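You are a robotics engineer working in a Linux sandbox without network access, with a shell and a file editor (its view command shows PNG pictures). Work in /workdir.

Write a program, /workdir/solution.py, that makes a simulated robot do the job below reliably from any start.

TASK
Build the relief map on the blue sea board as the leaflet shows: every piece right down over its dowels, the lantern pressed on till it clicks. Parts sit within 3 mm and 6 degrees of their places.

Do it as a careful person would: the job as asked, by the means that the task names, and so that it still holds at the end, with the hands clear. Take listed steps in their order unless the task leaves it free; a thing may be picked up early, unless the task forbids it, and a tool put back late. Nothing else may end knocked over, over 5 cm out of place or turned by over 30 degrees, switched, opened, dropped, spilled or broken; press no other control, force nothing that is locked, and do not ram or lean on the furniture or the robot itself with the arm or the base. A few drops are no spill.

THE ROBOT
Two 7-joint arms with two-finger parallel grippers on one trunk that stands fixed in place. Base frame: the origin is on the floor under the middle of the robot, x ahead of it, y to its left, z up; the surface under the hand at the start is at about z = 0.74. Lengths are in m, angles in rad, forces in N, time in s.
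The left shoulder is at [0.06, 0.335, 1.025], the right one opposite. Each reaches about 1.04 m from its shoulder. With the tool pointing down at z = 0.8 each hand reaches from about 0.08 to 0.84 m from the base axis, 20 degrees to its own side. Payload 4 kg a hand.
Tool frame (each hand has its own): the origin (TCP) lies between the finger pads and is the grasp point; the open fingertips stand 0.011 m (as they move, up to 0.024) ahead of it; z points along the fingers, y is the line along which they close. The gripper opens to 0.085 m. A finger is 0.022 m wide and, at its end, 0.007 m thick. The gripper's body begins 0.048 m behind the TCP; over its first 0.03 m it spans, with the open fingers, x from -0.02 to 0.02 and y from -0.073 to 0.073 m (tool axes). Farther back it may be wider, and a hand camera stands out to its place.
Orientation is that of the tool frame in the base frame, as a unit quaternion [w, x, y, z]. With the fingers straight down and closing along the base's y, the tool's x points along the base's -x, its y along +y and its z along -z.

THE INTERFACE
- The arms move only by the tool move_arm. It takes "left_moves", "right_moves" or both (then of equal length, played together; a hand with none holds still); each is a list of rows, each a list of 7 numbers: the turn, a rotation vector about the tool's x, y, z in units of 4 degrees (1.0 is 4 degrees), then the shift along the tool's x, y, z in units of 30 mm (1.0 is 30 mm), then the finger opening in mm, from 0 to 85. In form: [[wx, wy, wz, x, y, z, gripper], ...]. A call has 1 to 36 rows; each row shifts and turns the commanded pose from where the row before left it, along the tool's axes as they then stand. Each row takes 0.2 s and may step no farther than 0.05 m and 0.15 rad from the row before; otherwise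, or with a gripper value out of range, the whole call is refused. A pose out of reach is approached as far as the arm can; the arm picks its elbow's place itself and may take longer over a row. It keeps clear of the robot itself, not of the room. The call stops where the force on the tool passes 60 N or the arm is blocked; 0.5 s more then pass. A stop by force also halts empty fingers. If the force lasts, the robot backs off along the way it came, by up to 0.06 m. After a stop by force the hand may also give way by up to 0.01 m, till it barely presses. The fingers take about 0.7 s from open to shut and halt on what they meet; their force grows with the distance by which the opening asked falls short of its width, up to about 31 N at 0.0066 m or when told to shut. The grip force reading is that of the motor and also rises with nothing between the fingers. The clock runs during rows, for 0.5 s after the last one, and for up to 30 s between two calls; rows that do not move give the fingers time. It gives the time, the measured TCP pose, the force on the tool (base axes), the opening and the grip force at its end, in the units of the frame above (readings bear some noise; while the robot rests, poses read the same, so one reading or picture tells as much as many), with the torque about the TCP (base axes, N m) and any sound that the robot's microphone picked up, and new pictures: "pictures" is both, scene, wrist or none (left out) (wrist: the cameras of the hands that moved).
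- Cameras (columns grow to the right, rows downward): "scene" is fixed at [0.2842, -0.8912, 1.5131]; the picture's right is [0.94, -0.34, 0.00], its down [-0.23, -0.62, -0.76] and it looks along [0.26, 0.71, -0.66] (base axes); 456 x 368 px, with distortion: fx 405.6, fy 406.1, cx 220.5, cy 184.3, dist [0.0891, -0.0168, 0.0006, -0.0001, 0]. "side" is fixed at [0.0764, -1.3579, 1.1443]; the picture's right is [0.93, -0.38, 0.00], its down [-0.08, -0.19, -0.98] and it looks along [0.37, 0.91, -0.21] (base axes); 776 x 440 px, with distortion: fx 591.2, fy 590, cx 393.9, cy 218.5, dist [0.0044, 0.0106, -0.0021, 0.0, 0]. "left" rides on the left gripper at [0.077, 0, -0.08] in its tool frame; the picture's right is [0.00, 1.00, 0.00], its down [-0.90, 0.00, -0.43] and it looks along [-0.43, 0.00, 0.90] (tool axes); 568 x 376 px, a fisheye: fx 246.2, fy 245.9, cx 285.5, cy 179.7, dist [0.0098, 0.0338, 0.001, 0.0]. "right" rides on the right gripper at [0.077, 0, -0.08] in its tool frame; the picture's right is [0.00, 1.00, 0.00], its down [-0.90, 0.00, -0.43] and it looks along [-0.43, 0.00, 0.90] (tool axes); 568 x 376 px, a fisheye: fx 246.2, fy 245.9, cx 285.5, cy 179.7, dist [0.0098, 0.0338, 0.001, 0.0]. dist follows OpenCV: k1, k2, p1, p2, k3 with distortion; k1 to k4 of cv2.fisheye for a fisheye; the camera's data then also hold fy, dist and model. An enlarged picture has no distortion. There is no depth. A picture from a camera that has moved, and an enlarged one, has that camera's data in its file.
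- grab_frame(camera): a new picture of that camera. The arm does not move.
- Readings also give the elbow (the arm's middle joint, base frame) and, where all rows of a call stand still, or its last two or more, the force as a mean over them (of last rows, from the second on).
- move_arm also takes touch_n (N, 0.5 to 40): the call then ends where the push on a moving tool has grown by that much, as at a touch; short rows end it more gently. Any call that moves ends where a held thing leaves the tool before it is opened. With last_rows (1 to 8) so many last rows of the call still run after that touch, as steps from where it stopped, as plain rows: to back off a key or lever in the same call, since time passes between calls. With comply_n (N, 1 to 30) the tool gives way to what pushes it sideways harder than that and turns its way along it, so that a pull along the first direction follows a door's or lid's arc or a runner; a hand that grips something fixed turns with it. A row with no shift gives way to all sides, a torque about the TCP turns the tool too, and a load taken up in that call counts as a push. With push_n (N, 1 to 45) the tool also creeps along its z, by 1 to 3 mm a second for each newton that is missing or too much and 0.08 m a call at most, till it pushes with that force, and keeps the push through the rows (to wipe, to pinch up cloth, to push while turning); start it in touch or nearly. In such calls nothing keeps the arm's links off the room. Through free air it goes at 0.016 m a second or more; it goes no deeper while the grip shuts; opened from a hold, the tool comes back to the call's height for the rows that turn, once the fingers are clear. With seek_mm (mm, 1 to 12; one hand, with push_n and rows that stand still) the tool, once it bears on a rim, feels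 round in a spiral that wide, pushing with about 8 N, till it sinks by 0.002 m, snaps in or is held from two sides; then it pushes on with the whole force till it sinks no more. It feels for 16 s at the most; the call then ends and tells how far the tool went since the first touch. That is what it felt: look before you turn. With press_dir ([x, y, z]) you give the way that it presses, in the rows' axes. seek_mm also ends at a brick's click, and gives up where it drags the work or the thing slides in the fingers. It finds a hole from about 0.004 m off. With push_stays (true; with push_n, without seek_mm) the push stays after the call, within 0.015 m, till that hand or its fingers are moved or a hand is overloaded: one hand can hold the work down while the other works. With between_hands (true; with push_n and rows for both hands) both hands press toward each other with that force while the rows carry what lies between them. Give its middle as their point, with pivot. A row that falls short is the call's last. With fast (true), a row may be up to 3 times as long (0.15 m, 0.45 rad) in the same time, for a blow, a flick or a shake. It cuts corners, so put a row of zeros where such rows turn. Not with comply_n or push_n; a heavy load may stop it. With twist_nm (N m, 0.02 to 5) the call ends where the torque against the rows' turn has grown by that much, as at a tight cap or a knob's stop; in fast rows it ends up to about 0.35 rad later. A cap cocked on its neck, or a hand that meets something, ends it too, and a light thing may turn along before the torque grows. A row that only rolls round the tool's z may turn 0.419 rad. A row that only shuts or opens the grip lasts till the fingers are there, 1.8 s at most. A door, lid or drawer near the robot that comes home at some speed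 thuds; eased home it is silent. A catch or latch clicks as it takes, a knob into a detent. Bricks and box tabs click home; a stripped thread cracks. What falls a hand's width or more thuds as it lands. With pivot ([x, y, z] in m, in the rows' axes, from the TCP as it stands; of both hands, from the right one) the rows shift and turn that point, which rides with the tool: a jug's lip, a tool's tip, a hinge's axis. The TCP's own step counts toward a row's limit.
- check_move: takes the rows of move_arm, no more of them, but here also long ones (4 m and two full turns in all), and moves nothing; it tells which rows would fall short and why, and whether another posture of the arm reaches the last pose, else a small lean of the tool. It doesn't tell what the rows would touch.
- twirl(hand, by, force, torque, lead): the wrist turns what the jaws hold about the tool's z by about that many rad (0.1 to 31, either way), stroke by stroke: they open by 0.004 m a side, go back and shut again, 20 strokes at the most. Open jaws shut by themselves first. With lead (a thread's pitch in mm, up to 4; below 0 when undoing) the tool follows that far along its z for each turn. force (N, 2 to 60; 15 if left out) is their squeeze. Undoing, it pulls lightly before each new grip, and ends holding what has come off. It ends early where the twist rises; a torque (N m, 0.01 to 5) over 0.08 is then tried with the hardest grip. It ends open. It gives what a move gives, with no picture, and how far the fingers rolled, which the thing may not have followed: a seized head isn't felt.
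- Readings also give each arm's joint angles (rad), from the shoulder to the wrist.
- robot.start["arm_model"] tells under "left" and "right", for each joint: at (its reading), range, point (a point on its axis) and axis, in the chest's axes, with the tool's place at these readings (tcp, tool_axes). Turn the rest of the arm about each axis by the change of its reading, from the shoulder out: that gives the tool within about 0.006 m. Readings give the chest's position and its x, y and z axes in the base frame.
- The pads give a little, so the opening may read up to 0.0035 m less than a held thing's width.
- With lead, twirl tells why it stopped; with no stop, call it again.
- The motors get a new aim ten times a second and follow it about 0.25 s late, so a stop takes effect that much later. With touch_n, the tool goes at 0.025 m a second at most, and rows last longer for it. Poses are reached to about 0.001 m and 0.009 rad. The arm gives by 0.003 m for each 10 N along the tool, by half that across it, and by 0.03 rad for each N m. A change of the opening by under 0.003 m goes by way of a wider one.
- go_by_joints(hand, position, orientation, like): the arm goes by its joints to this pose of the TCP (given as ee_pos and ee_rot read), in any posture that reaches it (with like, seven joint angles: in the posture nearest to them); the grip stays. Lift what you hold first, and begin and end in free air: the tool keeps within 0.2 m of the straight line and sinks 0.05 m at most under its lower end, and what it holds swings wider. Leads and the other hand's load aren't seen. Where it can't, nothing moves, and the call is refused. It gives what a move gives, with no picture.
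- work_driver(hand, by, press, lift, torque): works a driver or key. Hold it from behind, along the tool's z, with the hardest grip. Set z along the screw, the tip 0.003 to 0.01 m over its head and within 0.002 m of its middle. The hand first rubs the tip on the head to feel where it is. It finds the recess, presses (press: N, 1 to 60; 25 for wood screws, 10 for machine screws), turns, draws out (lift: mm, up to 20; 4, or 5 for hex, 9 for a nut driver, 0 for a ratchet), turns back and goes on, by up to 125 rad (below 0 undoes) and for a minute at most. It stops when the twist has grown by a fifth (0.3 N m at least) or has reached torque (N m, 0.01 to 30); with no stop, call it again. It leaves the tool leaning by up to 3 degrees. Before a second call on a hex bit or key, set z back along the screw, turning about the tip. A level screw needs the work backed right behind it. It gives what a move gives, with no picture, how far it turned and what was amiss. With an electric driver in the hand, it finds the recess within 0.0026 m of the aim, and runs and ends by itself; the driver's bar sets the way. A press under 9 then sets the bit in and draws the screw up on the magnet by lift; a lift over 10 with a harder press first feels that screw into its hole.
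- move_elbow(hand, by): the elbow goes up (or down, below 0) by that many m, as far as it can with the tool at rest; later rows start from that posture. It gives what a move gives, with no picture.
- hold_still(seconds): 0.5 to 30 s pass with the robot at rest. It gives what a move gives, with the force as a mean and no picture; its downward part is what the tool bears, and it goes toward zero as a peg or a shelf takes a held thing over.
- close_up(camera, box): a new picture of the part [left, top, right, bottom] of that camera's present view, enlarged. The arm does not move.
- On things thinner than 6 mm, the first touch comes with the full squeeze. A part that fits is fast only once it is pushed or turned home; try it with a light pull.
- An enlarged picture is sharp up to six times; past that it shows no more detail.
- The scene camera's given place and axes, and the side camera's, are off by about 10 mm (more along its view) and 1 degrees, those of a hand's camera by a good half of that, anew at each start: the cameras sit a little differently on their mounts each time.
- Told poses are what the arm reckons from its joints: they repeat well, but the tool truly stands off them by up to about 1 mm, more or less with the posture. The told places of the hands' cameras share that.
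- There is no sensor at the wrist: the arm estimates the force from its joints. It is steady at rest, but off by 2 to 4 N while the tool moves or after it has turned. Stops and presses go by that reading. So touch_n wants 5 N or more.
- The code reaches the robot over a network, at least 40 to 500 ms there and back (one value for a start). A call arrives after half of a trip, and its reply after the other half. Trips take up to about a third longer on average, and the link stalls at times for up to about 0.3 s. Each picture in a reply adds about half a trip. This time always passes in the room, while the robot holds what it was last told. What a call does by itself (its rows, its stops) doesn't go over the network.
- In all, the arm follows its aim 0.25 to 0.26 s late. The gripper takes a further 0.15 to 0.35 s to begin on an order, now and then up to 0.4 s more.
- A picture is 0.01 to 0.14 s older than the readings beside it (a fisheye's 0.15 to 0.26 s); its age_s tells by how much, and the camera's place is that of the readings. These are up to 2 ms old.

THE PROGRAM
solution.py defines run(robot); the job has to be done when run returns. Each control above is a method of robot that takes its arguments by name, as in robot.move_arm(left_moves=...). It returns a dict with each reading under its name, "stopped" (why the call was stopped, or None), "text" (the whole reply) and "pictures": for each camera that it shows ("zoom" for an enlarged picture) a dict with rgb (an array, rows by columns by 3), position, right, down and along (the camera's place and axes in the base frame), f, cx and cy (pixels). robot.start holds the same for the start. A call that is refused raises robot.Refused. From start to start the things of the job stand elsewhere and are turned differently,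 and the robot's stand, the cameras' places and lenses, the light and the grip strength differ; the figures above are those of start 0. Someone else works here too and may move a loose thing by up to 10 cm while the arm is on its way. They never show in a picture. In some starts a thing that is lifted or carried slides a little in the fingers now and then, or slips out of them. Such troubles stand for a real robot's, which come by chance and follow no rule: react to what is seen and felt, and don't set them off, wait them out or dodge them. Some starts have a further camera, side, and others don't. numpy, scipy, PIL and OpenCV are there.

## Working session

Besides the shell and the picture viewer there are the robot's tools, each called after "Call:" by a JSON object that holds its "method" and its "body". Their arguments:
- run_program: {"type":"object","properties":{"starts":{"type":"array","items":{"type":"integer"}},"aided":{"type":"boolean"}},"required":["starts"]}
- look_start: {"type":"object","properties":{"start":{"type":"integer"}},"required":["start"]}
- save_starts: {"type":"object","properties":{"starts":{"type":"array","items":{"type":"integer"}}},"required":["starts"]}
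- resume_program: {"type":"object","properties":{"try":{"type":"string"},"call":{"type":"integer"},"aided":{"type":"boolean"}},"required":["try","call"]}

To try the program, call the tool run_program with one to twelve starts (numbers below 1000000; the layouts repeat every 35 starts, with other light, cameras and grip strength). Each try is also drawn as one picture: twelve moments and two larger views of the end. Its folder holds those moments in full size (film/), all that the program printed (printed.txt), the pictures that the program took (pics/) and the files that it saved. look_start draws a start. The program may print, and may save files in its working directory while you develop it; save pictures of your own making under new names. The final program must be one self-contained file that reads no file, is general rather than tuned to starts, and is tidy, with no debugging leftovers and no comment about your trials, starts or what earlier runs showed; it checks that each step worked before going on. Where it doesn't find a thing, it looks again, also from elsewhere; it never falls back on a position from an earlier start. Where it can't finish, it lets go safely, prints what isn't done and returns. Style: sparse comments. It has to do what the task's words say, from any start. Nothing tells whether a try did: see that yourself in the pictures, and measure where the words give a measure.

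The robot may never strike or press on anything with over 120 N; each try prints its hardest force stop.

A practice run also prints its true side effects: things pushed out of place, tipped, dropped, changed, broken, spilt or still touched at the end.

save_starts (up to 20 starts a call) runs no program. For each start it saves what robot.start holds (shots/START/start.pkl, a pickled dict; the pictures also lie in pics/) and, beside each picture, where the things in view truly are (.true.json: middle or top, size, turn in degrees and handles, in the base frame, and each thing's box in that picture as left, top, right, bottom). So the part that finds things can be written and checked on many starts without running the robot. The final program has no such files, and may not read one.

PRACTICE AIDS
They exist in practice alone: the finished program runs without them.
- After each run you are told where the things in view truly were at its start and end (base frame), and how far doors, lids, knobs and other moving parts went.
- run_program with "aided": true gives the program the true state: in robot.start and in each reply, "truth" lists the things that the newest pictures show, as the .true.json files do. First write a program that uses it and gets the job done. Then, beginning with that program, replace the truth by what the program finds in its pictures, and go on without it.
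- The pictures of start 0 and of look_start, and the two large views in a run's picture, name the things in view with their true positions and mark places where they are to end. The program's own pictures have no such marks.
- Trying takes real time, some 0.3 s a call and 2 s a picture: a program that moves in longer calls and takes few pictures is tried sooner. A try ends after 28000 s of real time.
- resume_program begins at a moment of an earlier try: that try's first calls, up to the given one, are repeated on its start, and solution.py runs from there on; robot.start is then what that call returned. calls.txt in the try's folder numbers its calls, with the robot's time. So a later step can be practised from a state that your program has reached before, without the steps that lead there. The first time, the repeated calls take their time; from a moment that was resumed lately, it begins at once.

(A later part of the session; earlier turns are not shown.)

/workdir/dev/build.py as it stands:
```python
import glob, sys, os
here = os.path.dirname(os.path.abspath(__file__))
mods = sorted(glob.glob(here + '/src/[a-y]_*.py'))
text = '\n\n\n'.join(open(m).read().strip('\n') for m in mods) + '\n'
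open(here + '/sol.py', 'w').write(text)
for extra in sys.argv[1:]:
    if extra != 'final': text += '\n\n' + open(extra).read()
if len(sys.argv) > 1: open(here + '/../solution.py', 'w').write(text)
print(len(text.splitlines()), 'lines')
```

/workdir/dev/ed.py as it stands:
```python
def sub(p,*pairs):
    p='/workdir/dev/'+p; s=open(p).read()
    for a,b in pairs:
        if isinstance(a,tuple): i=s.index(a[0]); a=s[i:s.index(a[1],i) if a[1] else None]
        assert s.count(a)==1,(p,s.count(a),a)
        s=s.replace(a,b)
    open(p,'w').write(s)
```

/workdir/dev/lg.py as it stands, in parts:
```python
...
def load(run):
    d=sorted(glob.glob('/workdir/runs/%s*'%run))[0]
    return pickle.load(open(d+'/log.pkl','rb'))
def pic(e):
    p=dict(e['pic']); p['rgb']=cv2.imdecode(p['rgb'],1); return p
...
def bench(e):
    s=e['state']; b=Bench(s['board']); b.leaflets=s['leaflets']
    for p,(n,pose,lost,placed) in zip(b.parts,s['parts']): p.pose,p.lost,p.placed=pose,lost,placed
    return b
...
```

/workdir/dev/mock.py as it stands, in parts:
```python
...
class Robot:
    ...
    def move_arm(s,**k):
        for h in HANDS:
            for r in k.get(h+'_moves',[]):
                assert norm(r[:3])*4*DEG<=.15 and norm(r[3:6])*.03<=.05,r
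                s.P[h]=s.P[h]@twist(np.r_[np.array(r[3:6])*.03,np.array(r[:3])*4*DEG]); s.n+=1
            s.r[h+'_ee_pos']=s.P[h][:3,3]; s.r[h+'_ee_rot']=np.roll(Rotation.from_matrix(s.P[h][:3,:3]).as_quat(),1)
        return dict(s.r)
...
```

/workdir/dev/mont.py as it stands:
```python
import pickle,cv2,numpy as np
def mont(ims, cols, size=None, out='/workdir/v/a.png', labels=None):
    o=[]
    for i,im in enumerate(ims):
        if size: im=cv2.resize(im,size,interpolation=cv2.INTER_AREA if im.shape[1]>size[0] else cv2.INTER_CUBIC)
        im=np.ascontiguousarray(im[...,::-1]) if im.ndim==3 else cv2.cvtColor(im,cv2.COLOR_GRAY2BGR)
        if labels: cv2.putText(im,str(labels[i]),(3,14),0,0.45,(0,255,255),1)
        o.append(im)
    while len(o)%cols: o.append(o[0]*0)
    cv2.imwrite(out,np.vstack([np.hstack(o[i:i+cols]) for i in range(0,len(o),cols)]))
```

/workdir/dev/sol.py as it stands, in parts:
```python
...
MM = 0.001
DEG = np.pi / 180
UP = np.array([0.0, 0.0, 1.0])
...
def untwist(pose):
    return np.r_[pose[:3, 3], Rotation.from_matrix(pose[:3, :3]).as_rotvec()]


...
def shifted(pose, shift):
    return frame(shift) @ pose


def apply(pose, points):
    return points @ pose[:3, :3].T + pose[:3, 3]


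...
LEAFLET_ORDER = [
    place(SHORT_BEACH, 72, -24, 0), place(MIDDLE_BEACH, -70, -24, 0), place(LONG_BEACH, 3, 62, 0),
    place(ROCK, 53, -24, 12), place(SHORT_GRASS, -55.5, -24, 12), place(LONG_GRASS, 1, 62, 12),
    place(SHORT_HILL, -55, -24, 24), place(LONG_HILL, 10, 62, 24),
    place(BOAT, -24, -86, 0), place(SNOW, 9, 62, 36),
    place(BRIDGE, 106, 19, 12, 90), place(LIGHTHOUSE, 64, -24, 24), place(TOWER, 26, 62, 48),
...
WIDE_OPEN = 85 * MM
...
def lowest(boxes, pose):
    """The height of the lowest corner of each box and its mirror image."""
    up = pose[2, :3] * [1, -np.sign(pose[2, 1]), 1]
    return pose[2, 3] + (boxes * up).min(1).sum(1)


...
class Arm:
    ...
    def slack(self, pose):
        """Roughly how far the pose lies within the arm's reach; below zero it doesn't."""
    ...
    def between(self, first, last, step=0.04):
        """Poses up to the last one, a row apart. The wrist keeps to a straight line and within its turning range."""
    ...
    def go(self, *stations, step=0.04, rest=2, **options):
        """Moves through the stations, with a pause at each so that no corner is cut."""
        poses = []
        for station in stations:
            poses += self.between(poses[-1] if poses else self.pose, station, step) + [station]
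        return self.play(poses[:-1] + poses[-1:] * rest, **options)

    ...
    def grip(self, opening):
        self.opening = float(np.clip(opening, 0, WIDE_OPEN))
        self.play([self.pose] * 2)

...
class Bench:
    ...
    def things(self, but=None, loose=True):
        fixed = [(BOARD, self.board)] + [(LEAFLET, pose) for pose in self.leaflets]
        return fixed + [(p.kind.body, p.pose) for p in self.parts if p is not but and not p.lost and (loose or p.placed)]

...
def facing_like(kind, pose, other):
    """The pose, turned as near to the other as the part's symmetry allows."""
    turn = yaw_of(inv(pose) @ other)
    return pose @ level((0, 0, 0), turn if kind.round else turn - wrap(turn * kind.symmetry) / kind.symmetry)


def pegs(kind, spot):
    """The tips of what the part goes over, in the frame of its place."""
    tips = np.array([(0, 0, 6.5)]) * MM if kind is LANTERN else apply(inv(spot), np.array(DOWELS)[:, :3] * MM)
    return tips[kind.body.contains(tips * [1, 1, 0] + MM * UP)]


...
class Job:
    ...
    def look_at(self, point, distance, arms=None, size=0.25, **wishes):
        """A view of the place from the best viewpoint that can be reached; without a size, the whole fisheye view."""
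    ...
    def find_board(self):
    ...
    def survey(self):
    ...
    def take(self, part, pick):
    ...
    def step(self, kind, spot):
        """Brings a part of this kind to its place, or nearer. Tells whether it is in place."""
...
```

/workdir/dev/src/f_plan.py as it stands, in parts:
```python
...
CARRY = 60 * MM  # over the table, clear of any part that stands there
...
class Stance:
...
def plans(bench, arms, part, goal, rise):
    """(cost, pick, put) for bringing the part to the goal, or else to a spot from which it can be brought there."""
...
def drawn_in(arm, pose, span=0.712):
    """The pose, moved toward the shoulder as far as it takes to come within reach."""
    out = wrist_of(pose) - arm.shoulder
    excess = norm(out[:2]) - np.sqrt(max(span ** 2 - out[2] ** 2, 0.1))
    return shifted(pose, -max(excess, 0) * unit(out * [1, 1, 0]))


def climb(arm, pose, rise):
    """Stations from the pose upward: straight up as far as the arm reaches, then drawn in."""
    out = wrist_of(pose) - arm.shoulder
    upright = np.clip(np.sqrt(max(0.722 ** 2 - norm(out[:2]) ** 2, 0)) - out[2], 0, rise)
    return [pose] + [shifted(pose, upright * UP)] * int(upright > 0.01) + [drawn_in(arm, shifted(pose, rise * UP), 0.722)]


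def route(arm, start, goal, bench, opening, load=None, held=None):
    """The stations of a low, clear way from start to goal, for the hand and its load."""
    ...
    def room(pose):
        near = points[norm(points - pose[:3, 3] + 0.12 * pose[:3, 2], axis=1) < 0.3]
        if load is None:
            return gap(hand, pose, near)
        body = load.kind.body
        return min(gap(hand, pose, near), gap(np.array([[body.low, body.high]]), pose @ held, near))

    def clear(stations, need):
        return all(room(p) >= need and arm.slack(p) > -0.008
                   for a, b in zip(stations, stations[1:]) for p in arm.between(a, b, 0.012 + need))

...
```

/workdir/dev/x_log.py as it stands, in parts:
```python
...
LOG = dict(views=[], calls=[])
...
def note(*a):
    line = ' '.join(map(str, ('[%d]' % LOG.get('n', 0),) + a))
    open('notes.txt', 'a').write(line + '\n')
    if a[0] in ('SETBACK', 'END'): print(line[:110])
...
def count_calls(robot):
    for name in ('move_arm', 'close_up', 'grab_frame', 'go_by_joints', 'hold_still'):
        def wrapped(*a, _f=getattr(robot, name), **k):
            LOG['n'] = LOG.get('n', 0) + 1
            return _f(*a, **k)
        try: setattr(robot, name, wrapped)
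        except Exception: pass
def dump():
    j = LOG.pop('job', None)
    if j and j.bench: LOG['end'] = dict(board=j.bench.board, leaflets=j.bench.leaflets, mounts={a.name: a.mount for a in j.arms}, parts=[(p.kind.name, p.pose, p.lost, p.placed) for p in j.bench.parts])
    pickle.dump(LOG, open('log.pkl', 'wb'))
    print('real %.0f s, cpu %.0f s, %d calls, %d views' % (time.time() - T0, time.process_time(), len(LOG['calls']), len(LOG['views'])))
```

```bash
cd /workdir/dev; python - <<'E'
from ed import sub
sub('src/f_plan.py',
('    return [pose] + [shifted(pose, upright * UP)] * int(upright > 0.01) + [drawn_in(arm, shifted(pose, rise * UP), 0.722)]',
 '''    bend = [shifted(pose, upright * UP)] if 0.01 < upright < rise else []
    return [pose, *bend, drawn_in(arm, shifted(pose, rise * UP), 0.722)]'''),
(('    def clear(stations, need):\n        return all(room',None),'''    def clear(stations, need, growth=0.0):
        ends = np.array([stations[0][:3, 3], stations[-1][:3, 3]])
        return all(room(p) >= need + min(growth, 0.2 * norm(ends - p[:3, 3], axis=1).min()) and arm.slack(p) > -0.008
                   for a, b in zip(stations, stations[1:]) for p in arm.between(a, b, 0.012 + need))

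    def climbs(pose, margin):
        bottom = apply(pose @ held, load.kind.body.skin)[:, 2].min() if load else lowest(hand, pose).min()
        rises = np.arange(max(bench.table + CARRY - bottom, 0), 0.3, 0.012)
        ways = (climb(arm, pose, rise) if rise else [pose] for rise in rises)
        need = min(margin, 0.8 * room(pose))
        return [way for way in itertools.takewhile(lambda way: clear(way, need), ways) if room(way[-1]) >= margin]

    def effort(up, down, back):
        return max(up[-1][2, 3], down[-1][2, 3]) + up[-1][2, 3] + down[-1][2, 3] + back

    for margin in (8 * MM, 3 * MM):
        options = itertools.product(climbs(start, margin), climbs(goal, margin), (0, 0.08, 0.16))
        for up, down, back in sorted(options, key=lambda option: effort(*option)):
            across = arm.between(up[-1], down[-1])
            detour = [shifted(across[len(across) // 2], (-back, 0, 0))] * (back > 0)
            if clear([up[-1], *detour, down[-1]], margin, 0.9 * margin):
                return up[1:] + detour + down[::-1]
    return None
'''))
E
python build.py; python r1.py 013_start12 013_start5 013_start24
cat > x2.py <<'E'
def run(robot):
    count_calls(robot)
    job = LOG['job'] = Job(robot)
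    rng = np.random.default_rng(int(abs(robot.start['left_ee_pos'][0]) * 1e4))
    LOG['drops'] = []
    try:
        job.find_board(); job.survey(); bench = job.bench
        k = int(rng.integers(0, 12))
        for kind, spot in LEAFLET_ORDER[:k]:
            note('==', kind.name)
            for attempt in range(4):
                try:
                    if job.step(kind, spot): break
                except Setback as trouble:
                    note('SETBACK', trouble)
                    if any(a.load for a in job.arms): return
        rest = list(range(k, 18)); rng.shuffle(rest); done = 0
        for i in rest:
            if done >= 6: break
            part, (kind, spot) = bench.parts[i], LEAFLET_ORDER[i]
            if part.lost or part.placed: continue
            try:
                goal = bench.board @ spot; h = pegs(kind, spot)[:, 2].max() + 5 * MM
                found = plans(bench, job.arms, part, goal, max(h, .03))
                if not found or found[0][2].pose is not goal: continue
                _, pick, put = found[0]; arm = pick.arm
                job.take(part, pick)
                stations = route(arm, arm.pose, shifted(facing_like(kind, put.pose, put.tool @ arm.held), h * UP) @ inv(arm.held), bench, arm.width, part, arm.held)
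                poses = []
                for s in stations: poses += arm.between(poses[-1] if poses else arm.pose, s, .03) + [s]
                n = int(rng.uniform(.25, .95) * len(poses)); poses = poses[:n + 2]
                steps = [untwist(inv(a) @ b) for a, b in zip([arm.pose] + poses, poses)]
                rows = [[float(v) for v in (*s[3:] / (4 * DEG), *s[:3] / (30 * MM), 0 if j < n else min(85, arm.width / MM + 12))] for j, s in enumerate(steps)]
                for f in range(0, len(rows), 36): arm.reply = robot.move_arm(**{arm.name + '_moves': rows[f:f + 36]})
                at = (arm.pose @ arm.held)[:3, 3]; arm.load = None; part.lost = True; done += 1
                arm.grip(WIDE_OPEN); arm.go(drawn_in(arm, shifted(arm.pose, .06 * UP)))
                LOG['tag'] = ('drop', i)
                job.look_at(np.r_[at[:2], bench.table], .3, size=.17)
                truth = [t for t in robot.grab_frame(camera='scene')['truth']['things'] + robot.grab_frame(camera=arm.name)['truth']['things'] if kind.name in t['name']]
                t = min(truth, key=lambda t: norm(np.array(t['centre'][:2]) - at[:2]))
                LOG['drops'].append(dict(i=i, at=at, truth=t))
                print(kind.name, 'h %.0f' % ((at[2] - bench.table) / MM), 'ran %.0f' % (norm(t['centre'][:2] - at[:2]) / MM), 'foot %.0f' % ((t['foot_top_z'][0] - .74) / MM), 'tilt', t['tilt'])
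                views = []
                for slant in (15, 35, 35):
                    views.append(job.look_at(np.array(t['centre']) + rng.normal(0, .006, 3), .22, size=kind.body.radius + .035, slant=slant * DEG, unlike=views)[1])
            except (Setback, ValueError) as trouble:
                note('SETBACK', trouble)
                if any(a.load for a in job.arms): return
            LOG['tag'] = None
    finally:
        dump()
E
python - <<'E'
import pickle
S=pickle.load(open('/workdir/shots/0/start.pkl','rb')); print(S.keys())
E
grep -rn "truth" /workdir/dev/*.py | grep -v "^/workdir/dev/\(t2\|x2\)" | head -5
```

```text
1445 lines
013_start12 short beach [60, 72, 59] 0.3s; middle beach [72, 83, 71] 0.3s; long beach [60, 106, 82] 0.4s; rock [72, 72, 59] 0.5s
013_start5 short beach [60, 71, 59] 0.4s; middle beach [72, 83, 71] 0.3s; long beach [96, 95, 83] 0.4s; rock [60, 59, 27] 0.3s; rock [59, 71, 59] 0.4s; short grass [96, 95, 71] 0.4s; long grass [204, 59, 51] 1.1s; long grass [59, 95, 83] 0.4s; short hill [72, 83, 71] 0.4s; long hill [60, 107, 83] 0.4s; boat [60, 59, 36] 0.4s; snow [60, 95, 83] 0.4s; bridge [60, 59, 47] 0.5s; lighthouse [60, 71, 59] 0.3s; tower [60, 143, 83] 0.5s; tree [72, 78, 83, 47] 1.1s; tree [72, 143, 59] 1.0s; tree [72, 78, 83, 47] 1.1s; tree [60, 143, 71] 0.7s; lantern [60, 117, 105] 0.3s
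013_start24 short beach [60, 59, 39] 0.3s; short beach [71, 71, 59] 0.4s; middle beach [60, 83, 71] 0.3s; long beach [72, 106, 106, 82] 0.4s; rock [60, 71, 59] 0.4s; short grass [60, 95, 71] 0.4s; long grass [60, 87, 107, 83] 0.5s; short hill [60, 83, 71] 0.4s; long hill [144, 143, 143, 83] 3.4s; boat [60, 59, 36] 0.4s; snow [60, 59, 27] 0.3s; snow [71, 107, 83] 0.5s; bridge [72, 71, 47] 0.5s; lighthouse [72, 71, 59] 0.4s; tower [60, 95, 83] 0.4s; tree [96, 107, 47] 0.8s; tree [60, 143, 59] 1.1s; tree [60, 80, 95, 47] 1.2s; tree [60, 131, 71] 0.7s; lantern [60, 117, 105] 0.3s
dict_keys(['stopped', 'text', 't', 'left_ee_pos', 'left_ee_rot', 'left_wrist_force', 'left_torque', 'left_grip_width', 'left_grip_force', 'left_joint angles', 'left_elbow', 'right_ee_pos', 'right_ee_rot', 'right_wrist_force', 'right_torque', 'right_grip_width', 'right_grip_force', 'right_joint angles', 'right_elbow', 'chest position', 'chest axes', 'pictures', 'arm_model'])
/workdir/dev/t4.py:7:    for t in truth(i): b.parts.append(Part(kind_of(t['name']),level([*t['centre'][:2],.74],t['yaw']*DEG)))
/workdir/dev/t9.py:2:from t2 import truth, kind_of
/workdir/dev/t9.py:5:T=truth(0); ims=[]
```

```bash
cd /workdir/dev; python - <<'E'
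from ed import sub
sub('x2.py',("robot.grab_frame(camera='scene')['truth']['things'] + robot.grab_frame(camera=arm.name)['truth']['things']","things(robot.grab_frame(camera='scene')['truth']) + things(robot.grab_frame(camera=arm.name)['truth'])"),
('def run(robot):','''def things(x):
    if isinstance(x, dict): return [x] if 'centre' in x else things(list(x.values()))
    return [t for y in x for t in things(y)] if isinstance(x, (list, tuple)) else []
def run(robot):'''))
E
python build.py x_log.py x2.py
```

```text
1538 lines
```

Call:
{"method": "run_program", "body": {"starts": [1,2,3,5,7,8,11,14,16,20,21,22], "aided": true}}

```text
start 1: the program ran to its end; ended at 429 s after 157 calls; force stops 0; side effects: none; picture: runs/014_start1/film.png
truly, at the start (base frame, m): long beach layer middle [0.628, 0.379, 0.746], turned -178.0 degrees; middle beach layer middle [0.47, 0.564, 0.746], turned 89.0 degrees; short beach layer middle [0.41, 0.18, 0.746], turned 49.0 degrees; long grass layer middle [0.632, 0.499, 0.746], turned -9.0 degrees; short grass layer middle [0.551, -0.129, 0.746], turned -83.0 degrees; rock layer middle [0.574, -0.22, 0.746], turned 150.0 degrees; long hill layer middle [0.857, 0.537, 0.746], turned -137.0 degrees; short hill layer middle [0.391, 0.067, 0.746], turned -163.0 degrees; snow layer middle [0.379, 0.296, 0.746], turned -146.0 degrees; model tree middle [0.69, -0.255, 0.762], turned 47.0 degrees; model tree middle [0.492, -0.1, 0.762], turned -37.0 degrees; model tree middle [0.856, -0.255, 0.762], turned -117.0 degrees; model tree middle [0.708, -0.028, 0.762], turned -25.0 degrees; castle tower middle [0.689, -0.333, 0.761], turned -38.0 degrees; model lighthouse middle [0.637, -0.218, 0.768],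 turned 92.0 degrees; model bridge middle [0.824, -0.075, 0.751], turned -176.0 degrees
truly, at the end (base frame, m): long beach layer middle [0.628, 0.379, 0.746], turned -178.0 degrees; middle beach layer middle [0.593, 0.239, 0.766], turned -90.0 degrees; short beach layer middle [0.594, 0.098, 0.766], turned -90.0 degrees; long grass layer middle [0.662, 0.351, 0.763], turned -45.0 degrees; short grass layer middle [0.551, -0.129, 0.746], turned -83.0 degrees; rock layer middle [0.574, -0.22, 0.746], turned 150.0 degrees; long hill layer middle [0.857, 0.541, 0.746], turned -133.0 degrees; short hill layer middle [0.391, 0.067, 0.746], turned -163.0 degrees; snow layer middle [0.547, 0.232, 0.787], turned -109.0 degrees; model tree middle [0.653, -0.041, 0.762], turned 71.0 degrees; model tree middle [0.641, 0.212, 0.773], turned -73.0 degrees; model tree middle [0.856, -0.255, 0.762], turned -117.0 degrees; model tree middle [0.708, -0.028, 0.762], turned -25.0 degrees; castle tower middle [0.689, -0.333, 0.761], turned -38.0 degrees; model lighthouse middle [0.637, -0.218, 0.768], turned 92.0 degrees; model bridge middle [0.824, -0.075, 0.751], turned -176.0 degrees
tree h 71 ran 79 foot 15 tilt 90
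[86] SETBACK min() iterable argument is empty
tree h 73 ran 19 foot 0 tilt 0
long hill h 95 ran 15 foot 0 tilt 0
long grass h 82 ran 15 foot 10 tilt 5
snow h 83 ran 45 foot 14 tilt 46
real 594 s, cpu 48 s, 84 calls, 50 views

start 2: the program ran to its end; ended at 653 s after 277 calls; force stops 0; side effects: none; picture: runs/014_start2/film.png
truly, at the start (base frame, m): long beach layer middle [0.44, 0.31, 0.746], turned -70.0 degrees; middle beach layer middle [0.648, 0.386, 0.746], turned 2.0 degrees; short beach layer middle [0.614, -0.199, 0.746], turned 179.0 degrees; long grass layer middle [0.663, 0.511, 0.746], turned 170.0 degrees; short grass layer middle [0.437, -0.039, 0.746], turned -127.0 degrees; rock layer middle [0.625, -0.374, 0.746], turned -91.0 degrees; long hill layer middle [0.923, 0.38, 0.746], turned -130.0 degrees; short hill layer middle [0.706, -0.365, 0.746], turned 127.0 degrees; snow layer middle [0.657, 0.221, 0.746], turned -15.0 degrees; model tree middle [0.455, -0.3, 0.762], turned 82.0 degrees; model tree middle [0.515, -0.357, 0.762], turned -43.0 degrees; model tree middle [0.517, -0.219, 0.762], turned -176.0 degrees; model tree middle [0.684, -0.46, 0.762], turned 35.0 degrees; castle tower middle [0.71, -0.243, 0.761], turned 140.0 degrees; model lighthouse middle [0.836, -0.456, 0.768], turned -50.0 degrees; model bridge middle [0.803, -0.311, 0.751], turned -71.0 degrees
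truly, at the end (base frame, m): long beach layer middle [0.728, 0.017, 0.766], turned -90.0 degrees; middle beach layer middle [0.643, 0.09, 0.766], turned -90.0 degrees; short beach layer middle [0.643, -0.053, 0.766], turned -90.0 degrees; long grass layer middle [0.729, 0.02, 0.778], turned -90.0 degrees; short grass layer middle [0.642, 0.075, 0.778], turned -90.0 degrees; rock layer middle [0.643, -0.034, 0.778], turned -90.0 degrees; long hill layer middle [0.729, 0.009, 0.79], turned -90.0 degrees; short hill layer middle [0.643, 0.075, 0.79], turned -90.0 degrees; snow layer middle [0.73, 0.011, 0.802], turned -90.0 degrees; model tree middle [0.594, -0.084, 0.773], turned 94.0 degrees; model tree middle [0.6, -0.029, 0.782], turned -28.0 degrees; model tree middle [0.642, -0.022, 0.806], turned -174.0 degrees; model tree middle [0.684, -0.46, 0.762], turned 35.0 degrees; castle tower middle [0.729, -0.006, 0.829], turned 149.0 degrees; model lighthouse middle [0.695, -0.084, 0.772], turned -162.0 degrees; model bridge middle [0.803, -0.311, 0.751], turned -71.0 degrees
[116] SETBACK the long hill is not where it was
tree h 83 ran 48 foot 18 tilt 90
tree h 81 ran 28 foot 20 tilt 0
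tower h 83 ran 1 foot 68 tilt 0
lighthouse h 72 ran 65 foot 13 tilt 88
tree h 73 ran 23 foot 44 tilt 0
[277] SETBACK min() iterable argument is empty
real 918 s, cpu 51 s, 167 calls, 86 views

start 3: the program ran to its end; ended at 361 s after 149 calls; force stops 0; side effects: none; picture: runs/014_start3/film.png
truly, at the start (base frame, m): long beach layer middle [0.63, 0.243, 0.746], turned 177.0 degrees; middle beach layer middle [0.508, 0.394, 0.746], turned 85.0 degrees; short beach layer middle [0.456, -0.256, 0.746], turned 120.0 degrees; long grass layer middle [0.78, 0.348, 0.746], turned -2.0 degrees; short grass layer middle [0.602, -0.276, 0.746], turned -57.0 degrees; rock layer middle [0.68, -0.388, 0.746], turned -61.0 degrees; long hill layer middle [0.875, 0.432, 0.746], turned 177.0 degrees; short hill layer middle [0.479, 0.03, 0.746], turned 92.0 degrees; snow layer middle [0.635, 0.462, 0.746], turned -176.0 degrees; model tree middle [0.464, -0.376, 0.762], turned -114.0 degrees; model tree middle [0.84, -0.305, 0.762], turned 128.0 degrees; model tree middle [0.561, -0.188, 0.762], turned 86.0 degrees; model tree middle [0.682, -0.243, 0.762], turned 82.0 degrees; castle tower middle [0.66, -0.497, 0.761], turned -132.0 degrees; model lighthouse middle [0.815, -0.443, 0.768], turned 98.0 degrees; model bridge middle [0.775, -0.191, 0.751], turned 136.0 degrees
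truly, at the end (base frame, m): long beach layer middle [0.63, 0.243, 0.746], turned 177.0 degrees; middle beach layer middle [0.695, 0.187, 0.764], turned -136.0 degrees; short beach layer middle [0.643, -0.053, 0.766], turned -90.0 degrees; long grass layer middle [0.78, 0.348, 0.746], turned -2.0 degrees; short grass layer middle [0.602, -0.276, 0.746], turned -57.0 degrees; rock layer middle [0.642, -0.033, 0.778], turned -90.0 degrees; long hill layer middle [0.875, 0.432, 0.746], turned 177.0 degrees; short hill layer middle [0.6, 0.071, 0.766], turned 135.0 degrees; snow layer middle [0.635, 0.462, 0.746], turned -176.0 degrees; model tree middle [0.464, -0.376, 0.762], turned -114.0 degrees; model tree middle [0.84, -0.305, 0.762], turned 128.0 degrees; model tree middle [0.675, -0.007, 0.782], turned 103.0 degrees; model tree middle [0.682, -0.243, 0.762], turned 82.0 degrees; castle tower middle [0.66, -0.497, 0.761], turned -132.0 degrees; model lighthouse middle [0.767, -0.337, 0.768], turned 87.0 degrees; model bridge middle [0.775, -0.191, 0.751], turned 136.0 degrees
rock h 59 ran 2 foot 32 tilt 0
tree h 76 ran 18 foot 20 tilt 0
lighthouse h 63 ran 26 foot 0 tilt 0
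middle beach h 77 ran 13 foot 10 tilt 7
[129] SETBACK min() iterable argument is empty
short hill h 83 ran 45 foot 20 tilt 180
real 501 s, cpu 26 s, 80 calls, 47 views

start 5: the program ran to its end; ended at 390 s after 147 calls; force stops 0; side effects: none; picture: runs/014_start5/film.png
truly, at the start (base frame, m): long beach layer middle [0.597, 0.328, 0.746], turned -1.0 degrees; middle beach layer middle [0.768, 0.595, 0.746], turned -4.0 degrees; short beach layer middle [0.529, -0.083, 0.746], turned -175.0 degrees; long grass layer middle [0.857, 0.433, 0.746], turned 180.0 degrees; short grass layer middle [0.67, -0.138, 0.746], turned 124.0 degrees; rock layer middle [0.786, -0.292, 0.746], turned 67.0 degrees; long hill layer middle [0.684, 0.493, 0.746], turned -160.0 degrees; short hill layer middle [0.624, -0.318, 0.746], turned -148.0 degrees; snow layer middle [0.466, 0.45, 0.746], turned 96.0 degrees; model tree middle [0.597, -0.251, 0.762], turned 86.0 degrees; model tree middle [0.653, -0.221, 0.762], turned -50.0 degrees; model tree middle [0.367, -0.261, 0.762], turned -154.0 degrees; model tree middle [0.592, -0.146, 0.762], turned -18.0 degrees; castle tower middle [0.421, -0.059, 0.761], turned -152.0 degrees; model lighthouse middle [0.671, -0.421, 0.768], turned 171.0 degrees; model bridge middle [0.858, -0.13, 0.751], turned 160.0 degrees
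truly, at the end (base frame, m): long beach layer middle [0.597, 0.328, 0.746], turned -1.0 degrees; middle beach layer middle [0.698, 0.309, 0.762], turned -64.0 degrees; short beach layer middle [0.529, -0.083, 0.746], turned -175.0 degrees; long grass layer middle [0.857, 0.433, 0.746], turned 180.0 degrees; short grass layer middle [0.689, -0.192, 0.746], turned 126.0 degrees; rock layer middle [0.786, -0.292, 0.746], turned 67.0 degrees; long hill layer middle [0.675, 0.104, 0.766], turned -106.0 degrees; short hill layer middle [0.638, -0.185, 0.753], turned -119.0 degrees; snow layer middle [0.682, 0.319, 0.773], turned 18.0 degrees; model tree middle [0.597, -0.251, 0.762], turned 86.0 degrees; model tree middle [0.641, 0.11, 0.782], turned -44.0 degrees; model tree middle [0.569, 0.039, 0.773], turned -167.0 degrees; model tree middle [0.592, -0.146, 0.762], turned -18.0 degrees; castle tower middle [0.421, -0.059, 0.761], turned -152.0 degrees; model lighthouse middle [0.671, -0.421, 0.768], turned 171.0 degrees; model bridge middle [0.858, -0.13, 0.751], turned 160.0 degrees
[39] SETBACK the short grass has been moved
middle beach h 80 ran 16 foot 9 tilt 6
tree h 80 ran 23 foot 20 tilt 0
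snow h 74 ran 11 foot 25 tilt 6
tree h 65 ran 26 foot 17 tilt 90
long hill h 94 ran 54 foot 20 tilt 180
short hill h 74 ran 5 foot -2 tilt 16
real 532 s, cpu 53 s, 75 calls, 49 views

start 7: the program ran to its end; ended at 365 s after 149 calls; force stops 0; side effects: none; picture: runs/014_start7/film.png
truly, at the start (base frame, m): long beach layer middle [0.506, 0.18, 0.746], turned 5.0 degrees; middle beach layer middle [0.424, 0.349, 0.746], turned 43.0 degrees; short beach layer middle [0.398, -0.111, 0.746], turned 92.0 degrees; long grass layer middle [0.677, 0.266, 0.746], turned 1.0 degrees; short grass layer middle [0.726, -0.315, 0.746], turned -112.0 degrees; rock layer middle [0.544, -0.274, 0.746], turned 138.0 degrees; long hill layer middle [0.745, 0.414, 0.746], turned 101.0 degrees; short hill layer middle [0.592, -0.575, 0.746], turned -15.0 degrees; snow layer middle [0.618, 0.355, 0.746], turned 153.0 degrees; model tree middle [0.567, -0.348, 0.762], turned 171.0 degrees; model tree middle [0.876, -0.321, 0.762], turned -76.0 degrees; model tree middle [0.661, -0.402, 0.762], turned -146.0 degrees; model tree middle [0.735, -0.423, 0.762], turned -166.0 degrees; castle tower middle [0.797, -0.299, 0.761], turned 26.0 degrees; model lighthouse middle [0.334, -0.414, 0.768], turned -83.0 degrees; model bridge middle [0.655, -0.311, 0.751], turned 80.0 degrees
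truly, at the end (base frame, m): long beach layer middle [0.506, 0.18, 0.746], turned 5.0 degrees; middle beach layer middle [0.624, 0.134, 0.764], turned 148.0 degrees; short beach layer middle [0.593, -0.103, 0.766], turned -90.0 degrees; long grass layer middle [0.677, 0.266, 0.746], turned 1.0 degrees; short grass layer middle [0.612, -0.006, 0.766], turned -124.0 degrees; rock layer middle [0.544, -0.274, 0.746], turned 138.0 degrees; long hill layer middle [0.745, 0.414, 0.746], turned 101.0 degrees; short hill layer middle [0.655, -0.308, 0.746], turned -60.0 degrees; snow layer middle [0.634, 0.068, 0.775], turned -132.0 degrees; model tree middle [0.521, -0.36, 0.753], turned 81.0 degrees; model tree middle [0.876, -0.321, 0.762], turned -76.0 degrees; model tree middle [0.661, -0.402, 0.762], turned -146.0 degrees; model tree middle [0.735, -0.423, 0.762], turned -166.0 degrees; castle tower middle [0.797, -0.299, 0.761], turned 26.0 degrees; model lighthouse middle [0.334, -0.414, 0.768], turned -83.0 degrees; model bridge middle [0.646, -0.223, 0.75], turned 174.0 degrees
middle beach h 77 ran 13 foot 10 tilt 8
bridge h 59 ran 53 foot 0 tilt 90
short grass h 109 ran 36 foot 20 tilt 180
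[113] SETBACK min() iterable argument is empty
snow h 86 ran 21 foot 19 tilt 14
short hill h 69 ran 62 foot 0 tilt 180
real 527 s, cpu 44 s, 78 calls, 50 views

start 8: the program ran to its end; ended at 336 s after 151 calls; force stops 0; side effects: none; picture: runs/014_start8/film.png
truly, at the start (base frame, m): long beach layer middle [0.622, 0.327, 0.746], turned -177.0 degrees; middle beach layer middle [0.555, 0.6, 0.746], turned 74.0 degrees; short beach layer middle [0.426, -0.245, 0.746], turned -83.0 degrees; long grass layer middle [0.65, 0.407, 0.746], turned -178.0 degrees; short grass layer middle [0.734, -0.344, 0.746], turned -128.0 degrees; rock layer middle [0.384, -0.083, 0.746], turned 58.0 degrees; long hill layer middle [0.871, 0.495, 0.746], turned -52.0 degrees; short hill layer middle [0.857, -0.225, 0.746], turned -166.0 degrees; snow layer middle [0.338, 0.392, 0.746], turned 50.0 degrees; model tree middle [0.544, -0.118, 0.762], turned 82.0 degrees; model tree middle [0.738, -0.184, 0.762], turned -39.0 degrees; model tree middle [0.611, -0.232, 0.762], turned 93.0 degrees; model tree middle [0.422, 0.003, 0.762], turned -75.0 degrees; castle tower middle [0.453, 0.122, 0.761], turned 51.0 degrees; model lighthouse middle [0.691, -0.106, 0.768], turned 79.0 degrees; model bridge middle [0.8, -0.089, 0.751], turned -173.0 degrees
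truly, at the end (base frame, m): long beach layer middle [0.651, 0.154, 0.782], turned -94.0 degrees; middle beach layer middle [0.555, 0.6, 0.746], turned 74.0 degrees; short beach layer middle [0.593, 0.047, 0.766], turned -90.0 degrees; long grass layer middle [0.69, 0.203, 0.795], turned -111.0 degrees; short grass layer middle [0.734, -0.344, 0.746], turned -128.0 degrees; rock layer middle [0.562, 0.096, 0.773], turned -93.0 degrees; long hill layer middle [0.871, 0.495, 0.746], turned -52.0 degrees; short hill layer middle [0.613, 0.189, 0.766], turned -94.0 degrees; snow layer middle [0.338, 0.392, 0.746], turned 50.0 degrees; model tree middle [0.544, -0.118, 0.762], turned 82.0 degrees; model tree middle [0.677, -0.012, 0.773], turned 118.0 degrees; model tree middle [0.611, -0.232, 0.762], turned 93.0 degrees; model tree middle [0.422, 0.003, 0.762], turned -75.0 degrees; castle tower middle [0.453, 0.122, 0.761], turned 51.0 degrees; model lighthouse middle [0.691, -0.106, 0.768], turned 79.0 degrees; model bridge middle [0.8, -0.089, 0.751], turned -173.0 degrees
tree h 81 ran 21 foot 20 tilt 0
short hill h 108 ran 34 foot 20 tilt 180
long beach h 107 ran 46 foot 20 tilt 39
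rock h 70 ran 44 foot 19 tilt 24
[120] SETBACK the lighthouse is not where it was
long grass h 97 ran 20 foot 10 tilt 44
[151] SETBACK min() iterable argument is empty
real 499 s, cpu 30 s, 81 calls, 49 views

start 11: the program ran to its end; ended at 581 s after 237 calls; force stops 0; side effects: none; picture: runs/014_start11/film.png
truly, at the start (base frame, m): long beach layer middle [0.579, 0.222, 0.746], turned -177.0 degrees; middle beach layer middle [0.441, 0.4, 0.746], turned -140.0 degrees; short beach layer middle [0.577, -0.193, 0.746], turned -168.0 degrees; long grass layer middle [0.685, 0.316, 0.746], turned 13.0 degrees; short grass layer middle [0.52, -0.304, 0.746], turned -153.0 degrees; rock layer middle [0.643, -0.283, 0.746], turned -86.0 degrees; long hill layer middle [0.617, 0.522, 0.746], turned -158.0 degrees; short hill layer middle [0.413, -0.512, 0.746], turned 103.0 degrees; snow layer middle [0.556, 0.319, 0.746], turned 91.0 degrees; model tree middle [0.391, 0.003, 0.762], turned 2.0 degrees; model tree middle [0.333, -0.4, 0.762], turned 171.0 degrees; model tree middle [0.398, -0.239, 0.762], turned 20.0 degrees; model tree middle [0.5, -0.493, 0.762], turned -17.0 degrees; castle tower middle [0.559, -0.401, 0.761], turned -114.0 degrees; model lighthouse middle [0.881, -0.402, 0.768], turned 98.0 degrees; model bridge middle [0.714, -0.44, 0.751], turned 85.0 degrees
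truly, at the end (base frame, m): long beach layer middle [0.679, 0.018, 0.766], turned -90.0 degrees; middle beach layer middle [0.594, 0.09, 0.766], turned -90.0 degrees; short beach layer middle [0.593, -0.052, 0.766], turned -90.0 degrees; long grass layer middle [0.679, 0.02, 0.778], turned -90.0 degrees; short grass layer middle [0.593, 0.076, 0.778], turned -89.0 degrees; rock layer middle [0.593, -0.034, 0.778], turned -90.0 degrees; long hill layer middle [0.679, 0.01, 0.79], turned -90.0 degrees; short hill layer middle [0.593, 0.075, 0.79], turned -89.0 degrees; snow layer middle [0.744, 0.15, 0.76], turned -15.0 degrees; model tree middle [0.461, -0.022, 0.753], turned 84.0 degrees; model tree middle [0.43, -0.303, 0.753], turned -159.0 degrees; model tree middle [0.552, 0.021, 0.772], turned 164.0 degrees; model tree middle [0.5, -0.493, 0.762], turned -17.0 degrees; castle tower middle [0.559, -0.401, 0.761], turned -114.0 degrees; model lighthouse middle [0.553, -0.042, 0.782], turned 37.0 degrees; model bridge middle [0.698, -0.272, 0.751], turned 138.0 degrees
bridge h 61 ran 17 foot 0 tilt 0
tree h 67 ran 41 foot 0 tilt 0
tree h 84 ran 59 foot -4 tilt 90
lighthouse h 59 ran 38 foot 13 tilt 122
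snow h 80 ran 26 foot -1 tilt 22
tree h 93 ran 66 foot 20 tilt 90
real 813 s, cpu 51 s, 144 calls, 72 views

start 14: the program ran to its end; ended at 777 s after 329 calls; force stops 0; side effects: none; picture: runs/014_start14/film.png
truly, at the start (base frame, m): long beach layer middle [0.677, 0.185, 0.746], turned -180.0 degrees; middle beach layer middle [0.846, 0.401, 0.746], turned 25.0 degrees; short beach layer middle [0.469, -0.15, 0.746], turned 94.0 degrees; long grass layer middle [0.684, 0.28, 0.746], turned -19.0 degrees; short grass layer middle [0.875, -0.489, 0.746], turned 70.0 degrees; rock layer middle [0.775, -0.382, 0.746], turned 10.0 degrees; long hill layer middle [0.598, 0.427, 0.746], turned -154.0 degrees; short hill layer middle [0.666, -0.45, 0.746], turned 111.0 degrees; snow layer middle [0.523, 0.315, 0.746], turned 12.0 degrees; model tree middle [0.461, -0.244, 0.762], turned 54.0 degrees; model tree middle [0.615, -0.226, 0.762], turned 172.0 degrees; model tree middle [0.559, -0.342, 0.762], turned 150.0 degrees; model tree middle [0.587, -0.572, 0.762], turned 27.0 degrees; castle tower middle [0.743, -0.519, 0.761], turned -102.0 degrees; model lighthouse middle [0.435, -0.532, 0.768], turned 5.0 degrees; model bridge middle [0.693, -0.302, 0.751], turned 104.0 degrees
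truly, at the end (base frame, m): long beach layer middle [0.729, -0.032, 0.766], turned -90.0 degrees; middle beach layer middle [0.643, 0.04, 0.766], turned -90.0 degrees; short beach layer middle [0.61, -0.158, 0.766], turned 134.0 degrees; long grass layer middle [0.728, -0.03, 0.778], turned -90.0 degrees; short grass layer middle [0.643, 0.025, 0.778], turned -90.0 degrees; rock layer middle [0.642, -0.083, 0.766], turned -90.0 degrees; long hill layer middle [0.729, -0.04, 0.79], turned -90.0 degrees; short hill layer middle [0.643, 0.025, 0.79], turned -90.0 degrees; snow layer middle [0.729, -0.039, 0.802], turned -90.0 degrees; model tree middle [0.679, 0.084, 0.772], turned -1.0 degrees; model tree middle [0.616, -0.226, 0.762], turned 171.0 degrees; model tree middle [0.571, -0.202, 0.752], turned 143.0 degrees; model tree middle [0.64, -0.015, 0.806], turned 76.0 degrees; castle tower middle [0.742, -0.381, 0.761], turned -84.0 degrees; model lighthouse middle [0.435, -0.532, 0.768], turned 5.0 degrees; model bridge middle [0.686, -0.136, 0.783], turned -180.0 degrees
[44] SETBACK DROP short beach [ 0.61 -0.14  0.84] 102.4 False
[44] SETBACK the short beach slipped out
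[67] SETBACK the short beach is not to be seen
[84] SETBACK the short beach is not to be seen
[101] SETBACK the short beach is not to be seen
tree h 77 ran 30 foot -2 tilt 90
bridge h 47 ran 1 foot 32 tilt 0
tower h 70 ran 7 foot 0 tilt 0
tree h 84 ran 51 foot 15 tilt 90
tree h 83 ran 25 foot 44 tilt 0
[329] SETBACK min() iterable argument is empty
real 1059 s, cpu 66 s, 194 calls, 112 views

start 16: the program ran to its end; ended at 445 s after 197 calls; force stops 0; side effects: none; picture: runs/014_start16/film.png
truly, at the start (base frame, m): long beach layer middle [0.658, 0.328, 0.746], turned 175.0 degrees; middle beach layer middle [0.537, 0.466, 0.746], turned 100.0 degrees; short beach layer middle [0.674, -0.134, 0.746], turned -5.0 degrees; long grass layer middle [0.675, 0.418, 0.746], turned -7.0 degrees; short grass layer middle [0.547, -0.116, 0.746], turned -96.0 degrees; rock layer middle [0.815, -0.313, 0.746], turned -149.0 degrees; long hill layer middle [0.875, 0.517, 0.746], turned -90.0 degrees; short hill layer middle [0.642, -0.403, 0.746], turned -7.0 degrees; snow layer middle [0.435, 0.05, 0.746], turned 93.0 degrees; model tree middle [0.559, -0.211, 0.762], turned 64.0 degrees; model tree middle [0.708, -0.326, 0.762], turned 136.0 degrees; model tree middle [0.419, -0.122, 0.762], turned -6.0 degrees; model tree middle [0.474, -0.189, 0.762], turned 22.0 degrees; castle tower middle [0.479, -0.338, 0.761], turned 82.0 degrees; model lighthouse middle [0.363, -0.046, 0.768], turned -125.0 degrees; model bridge middle [0.691, -0.22, 0.751], turned -179.0 degrees
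truly, at the end (base frame, m): long beach layer middle [0.679, 0.117, 0.766], turned -90.0 degrees; middle beach layer middle [0.593, 0.19, 0.766], turned -90.0 degrees; short beach layer middle [0.593, 0.047, 0.766], turned -90.0 degrees; long grass layer middle [0.68, 0.12, 0.778], turned -90.0 degrees; short grass layer middle [0.592, 0.175, 0.778], turned -90.0 degrees; rock layer middle [0.593, 0.067, 0.778], turned -90.0 degrees; long hill layer middle [0.875, 0.517, 0.746], turned -90.0 degrees; short hill layer middle [0.642, -0.403, 0.746], turned -7.0 degrees; snow layer middle [0.456, -0.004, 0.746], turned 7.0 degrees; model tree middle [0.603, 0.208, 0.796], turned 19.0 degrees; model tree middle [0.708, -0.326, 0.762], turned 136.0 degrees; model tree middle [0.419, -0.122, 0.762], turned -6.0 degrees; model tree middle [0.75, 0.2, 0.753], turned 147.0 degrees; castle tower middle [0.479, -0.338, 0.761], turned 82.0 degrees; model lighthouse middle [0.363, -0.046, 0.768], turned -125.0 degrees; model bridge middle [0.643, -0.019, 0.771], turned -180.0 degrees
bridge h 59 ran 33 foot 20 tilt 0
[134] SETBACK min() iterable argument is empty
[145] SETBACK min() iterable argument is empty
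tree h 65 ran 27 foot 42 tilt 89
tree h 72 ran 73 foot -2 tilt 90
snow h 87 ran 159 foot 0 tilt 0
real 649 s, cpu 40 s, 111 calls, 65 views

start 20: the program ran to its end; ended at 358 s after 163 calls; force stops 0; side effects: rl rock e is still touched; picture: runs/014_start20/film.png
truly, at the start (base frame, m): long beach layer middle [0.548, 0.283, 0.746], turned 0.0 degrees; middle beach layer middle [0.543, 0.576, 0.746], turned -3.0 degrees; short beach layer middle [0.502, -0.15, 0.746], turned -175.0 degrees; long grass layer middle [0.639, 0.37, 0.746], turned 1.0 degrees; short grass layer middle [0.499, -0.233, 0.746], turned 175.0 degrees; rock layer middle [0.633, -0.426, 0.746], turned -89.0 degrees; long hill layer middle [0.879, 0.381, 0.746], turned 150.0 degrees; short hill layer middle [0.4, 0.03, 0.746], turned -179.0 degrees; snow layer middle [0.335, 0.382, 0.746], turned -170.0 degrees; model tree middle [0.612, -0.365, 0.762], turned -10.0 degrees; model tree middle [0.566, -0.299, 0.762], turned 54.0 degrees; model tree middle [0.734, -0.113, 0.762], turned -5.0 degrees; model tree middle [0.913, -0.262, 0.762], turned 152.0 degrees; castle tower middle [0.33, -0.282, 0.761], turned 165.0 degrees; model lighthouse middle [0.6, -0.24, 0.768], turned 134.0 degrees; model bridge middle [0.719, -0.172, 0.751], turned 11.0 degrees
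truly, at the end (base frame, m): long beach layer middle [0.627, 0.064, 0.774], turned -91.0 degrees; middle beach layer middle [0.594, 0.14, 0.766], turned -90.0 degrees; short beach layer middle [0.577, 0.021, 0.787], turned -85.0 degrees; long grass layer middle [0.639, 0.37, 0.746], turned 1.0 degrees; short grass layer middle [0.499, -0.233, 0.746], turned 175.0 degrees; rock layer middle [0.598, 0.019, 0.818], turned -89.0 degrees; long hill layer middle [0.879, 0.381, 0.746], turned 150.0 degrees; short hill layer middle [0.4, 0.03, 0.746], turned -179.0 degrees; snow layer middle [0.335, 0.382, 0.746], turned -170.0 degrees; model tree middle [0.612, -0.365, 0.762], turned -10.0 degrees; model tree middle [0.566, -0.299, 0.762], turned 54.0 degrees; model tree middle [0.734, -0.113, 0.762], turned -5.0 degrees; model tree middle [0.913, -0.262, 0.762], turned 152.0 degrees; castle tower middle [0.33, -0.282, 0.761], turned 165.0 degrees; model lighthouse middle [0.6, -0.24, 0.768], turned 134.0 degrees; model bridge middle [0.719, -0.172, 0.751], turned 11.0 degrees
[40] SETBACK DROP short beach [ 0.59 -0.    0.83] 94.0 False
[40] SETBACK the short beach slipped out
[56] SETBACK the short beach is not to be seen
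[73] SETBACK the short beach is not to be seen
[90] SETBACK the short beach is not to be seen
[106] SETBACK DROP long beach [0.68 0.06 0.85] 234.7 False
[106] SETBACK the long beach slipped out
[121] SETBACK the long beach is not to be seen
[138] SETBACK the long beach is not to be seen
[155] SETBACK the long beach is not to be seen
[160] SETBACK travel fell short (4.4 2.8 -12.2 | -0.1 0.5 -0.0) [ 0.61  0.88  0.39  1.29 -0.76  1.01  1.61] [0
[163] SETBACK travel fell short (6.3 4.1 -11.1 | -0.5 0.5 -0.1) [ 0.24  0.89 -0.34  1.26 -0.07  0.85  1.17] [0
[163] SETBACK stopped on the way: fell short
real 517 s, cpu 33 s, 91 calls, 69 views

start 21: the program ran to its end; ended at 452 s after 195 calls; force stops 0; side effects: none; picture: runs/014_start21/film.png
truly, at the start (base frame, m): long beach layer middle [0.643, 0.282, 0.746], turned 176.0 degrees; middle beach layer middle [0.628, 0.558, 0.746], turned 28.0 degrees; short beach layer middle [0.44, -0.474, 0.746], turned -14.0 degrees; long grass layer middle [0.745, 0.384, 0.746], turned -10.0 degrees; short grass layer middle [0.604, -0.369, 0.746], turned 77.0 degrees; rock layer middle [0.701, -0.219, 0.746], turned 175.0 degrees; long hill layer middle [0.778, 0.513, 0.746], turned -132.0 degrees; short hill layer middle [0.72, -0.324, 0.746], turned 45.0 degrees; snow layer middle [0.403, 0.39, 0.746], turned -13.0 degrees; model tree middle [0.5, -0.283, 0.762], turned -139.0 degrees; model tree middle [0.81, -0.2, 0.762], turned -19.0 degrees; model tree middle [0.395, -0.055, 0.762], turned -8.0 degrees; model tree middle [0.824, -0.397, 0.762], turned 51.0 degrees; castle tower middle [0.568, -0.218, 0.761], turned 154.0 degrees; model lighthouse middle [0.636, -0.125, 0.768], turned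 159.0 degrees; model bridge middle [0.798, -0.144, 0.751], turned 10.0 degrees
truly, at the end (base frame, m): long beach layer middle [0.679, 0.067, 0.766], turned -90.0 degrees; middle beach layer middle [0.594, 0.14, 0.766], turned -90.0 degrees; short beach layer middle [0.593, -0.002, 0.766], turned -90.0 degrees; long grass layer middle [0.679, 0.069, 0.778], turned -90.0 degrees; short grass layer middle [0.593, 0.125, 0.778], turned -90.0 degrees; rock layer middle [0.593, 0.016, 0.778], turned -90.0 degrees; long hill layer middle [0.778, 0.513, 0.746], turned -132.0 degrees; short hill layer middle [0.635, -0.025, 0.778], turned -46.0 degrees; snow layer middle [0.403, 0.39, 0.746], turned -13.0 degrees; model tree middle [0.667, 0.104, 0.806], turned -112.0 degrees; model tree middle [0.81, -0.2, 0.762], turned -19.0 degrees; model tree middle [0.395, -0.055, 0.762], turned -8.0 degrees; model tree middle [0.824, -0.397, 0.762], turned 51.0 degrees; castle tower middle [0.568, -0.218, 0.761], turned 154.0 degrees; model lighthouse middle [0.596, 0.019, 0.815], turned -171.0 degrees; model bridge middle [0.797, -0.142, 0.751], turned 10.0 degrees
[113] SETBACK min() iterable argument is empty
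lighthouse h 72 ran 1 foot 44 tilt 0
tree h 96 ran 29 foot 44 tilt 0
short hill h 79 ran 18 foot 32 tilt 0
[178] SETBACK min() iterable argument is empty
bridge h 103 ran 22 foot 0 tilt 0
real 645 s, cpu 33 s, 113 calls, 61 views

start 22: the program ran to its end; ended at 400 s after 149 calls; force stops 0; side effects: none; picture: runs/014_start22/film.png
truly, at the start (base frame, m): long beach layer middle [0.678, 0.331, 0.746], turned 176.0 degrees; middle beach layer middle [0.431, 0.505, 0.746], turned 21.0 degrees; short beach layer middle [0.601, -0.142, 0.746], turned 92.0 degrees; long grass layer middle [0.727, 0.42, 0.746], turned 0.0 degrees; short grass layer middle [0.494, 0.195, 0.746], turned -158.0 degrees; rock layer middle [0.728, -0.102, 0.746], turned -75.0 degrees; long hill layer middle [0.683, 0.561, 0.746], turned 67.0 degrees; short hill layer middle [0.673, -0.375, 0.746], turned 84.0 degrees; snow layer middle [0.392, 0.28, 0.746], turned -127.0 degrees; model tree middle [0.586, -0.253, 0.762], turned -104.0 degrees; model tree middle [0.822, -0.242, 0.762], turned -112.0 degrees; model tree middle [0.362, -0.25, 0.762], turned 49.0 degrees; model tree middle [0.663, -0.082, 0.762], turned -8.0 degrees; castle tower middle [0.944, -0.17, 0.761], turned -117.0 degrees; model lighthouse middle [0.731, -0.458, 0.768], turned -59.0 degrees; model bridge middle [0.742, -0.221, 0.751], turned -85.0 degrees
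truly, at the end (base frame, m): long beach layer middle [0.678, 0.331, 0.746], turned 176.0 degrees; middle beach layer middle [0.431, 0.505, 0.746], turned 21.0 degrees; short beach layer middle [0.685, 0.042, 0.777], turned -119.0 degrees; long grass layer middle [0.727, 0.42, 0.746], turned 0.0 degrees; short grass layer middle [0.494, 0.195, 0.746], turned -158.0 degrees; rock layer middle [0.7, -0.061, 0.746], turned -84.0 degrees; long hill layer middle [0.683, 0.561, 0.746], turned 67.0 degrees; short hill layer middle [0.673, -0.375, 0.746], turned 84.0 degrees; snow layer middle [0.693, 0.134, 0.766], turned -101.0 degrees; model tree middle [0.586, -0.253, 0.762], turned -104.0 degrees; model tree middle [0.822, -0.242, 0.762], turned -112.0 degrees; model tree middle [0.362, -0.25, 0.762], turned 49.0 degrees; model tree middle [0.663, -0.082, 0.762], turned -8.0 degrees; castle tower middle [0.736, 0.074, 0.781], turned -69.0 degrees; model lighthouse middle [0.693, -0.215, 0.768], turned -28.0 degrees; model bridge middle [0.704, -0.004, 0.771], turned 177.0 degrees
snow h 92 ran 14 foot 20 tilt 0
bridge h 60 ran 13 foot 20 tilt 0
lighthouse h 67 ran 12 foot 0 tilt 0
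rock h 72 ran 47 foot 0 tilt 0
tower h 119 ran 20 foot 20 tilt 0
short beach h 103 ran 4 foot 16 tilt 20
real 567 s, cpu 77 s, 75 calls, 48 views
```

```bash
cd /workdir/dev; cat > mk.py <<'E'
from lg import *
import os
D=[]
for d in sorted(glob.glob('../runs/014*')):
    L=load(os.path.basename(d)+'/')  if 0 else pickle.load(open(d+'/log.pkl','rb'))
    for r in L['drops']:
        es=[e for e in L['views'] if e['tag']==('drop',r['i'])][:4]
        if len(es)==4: D.append(dict(run=d[8:],**r,views=es))
pickle.dump(D,open('drops.pkl','wb')); print(len(D))
mont([pic(r['views'][2])['rgb'] for r in D],10,(160,160),labels=['%d %s %s'%(i,LEAFLET_ORDER[r['i']][0].name[:8],r['truth']['tilt']) for i,r in enumerate(D)])
E
python mk.py
```

```text
56
```

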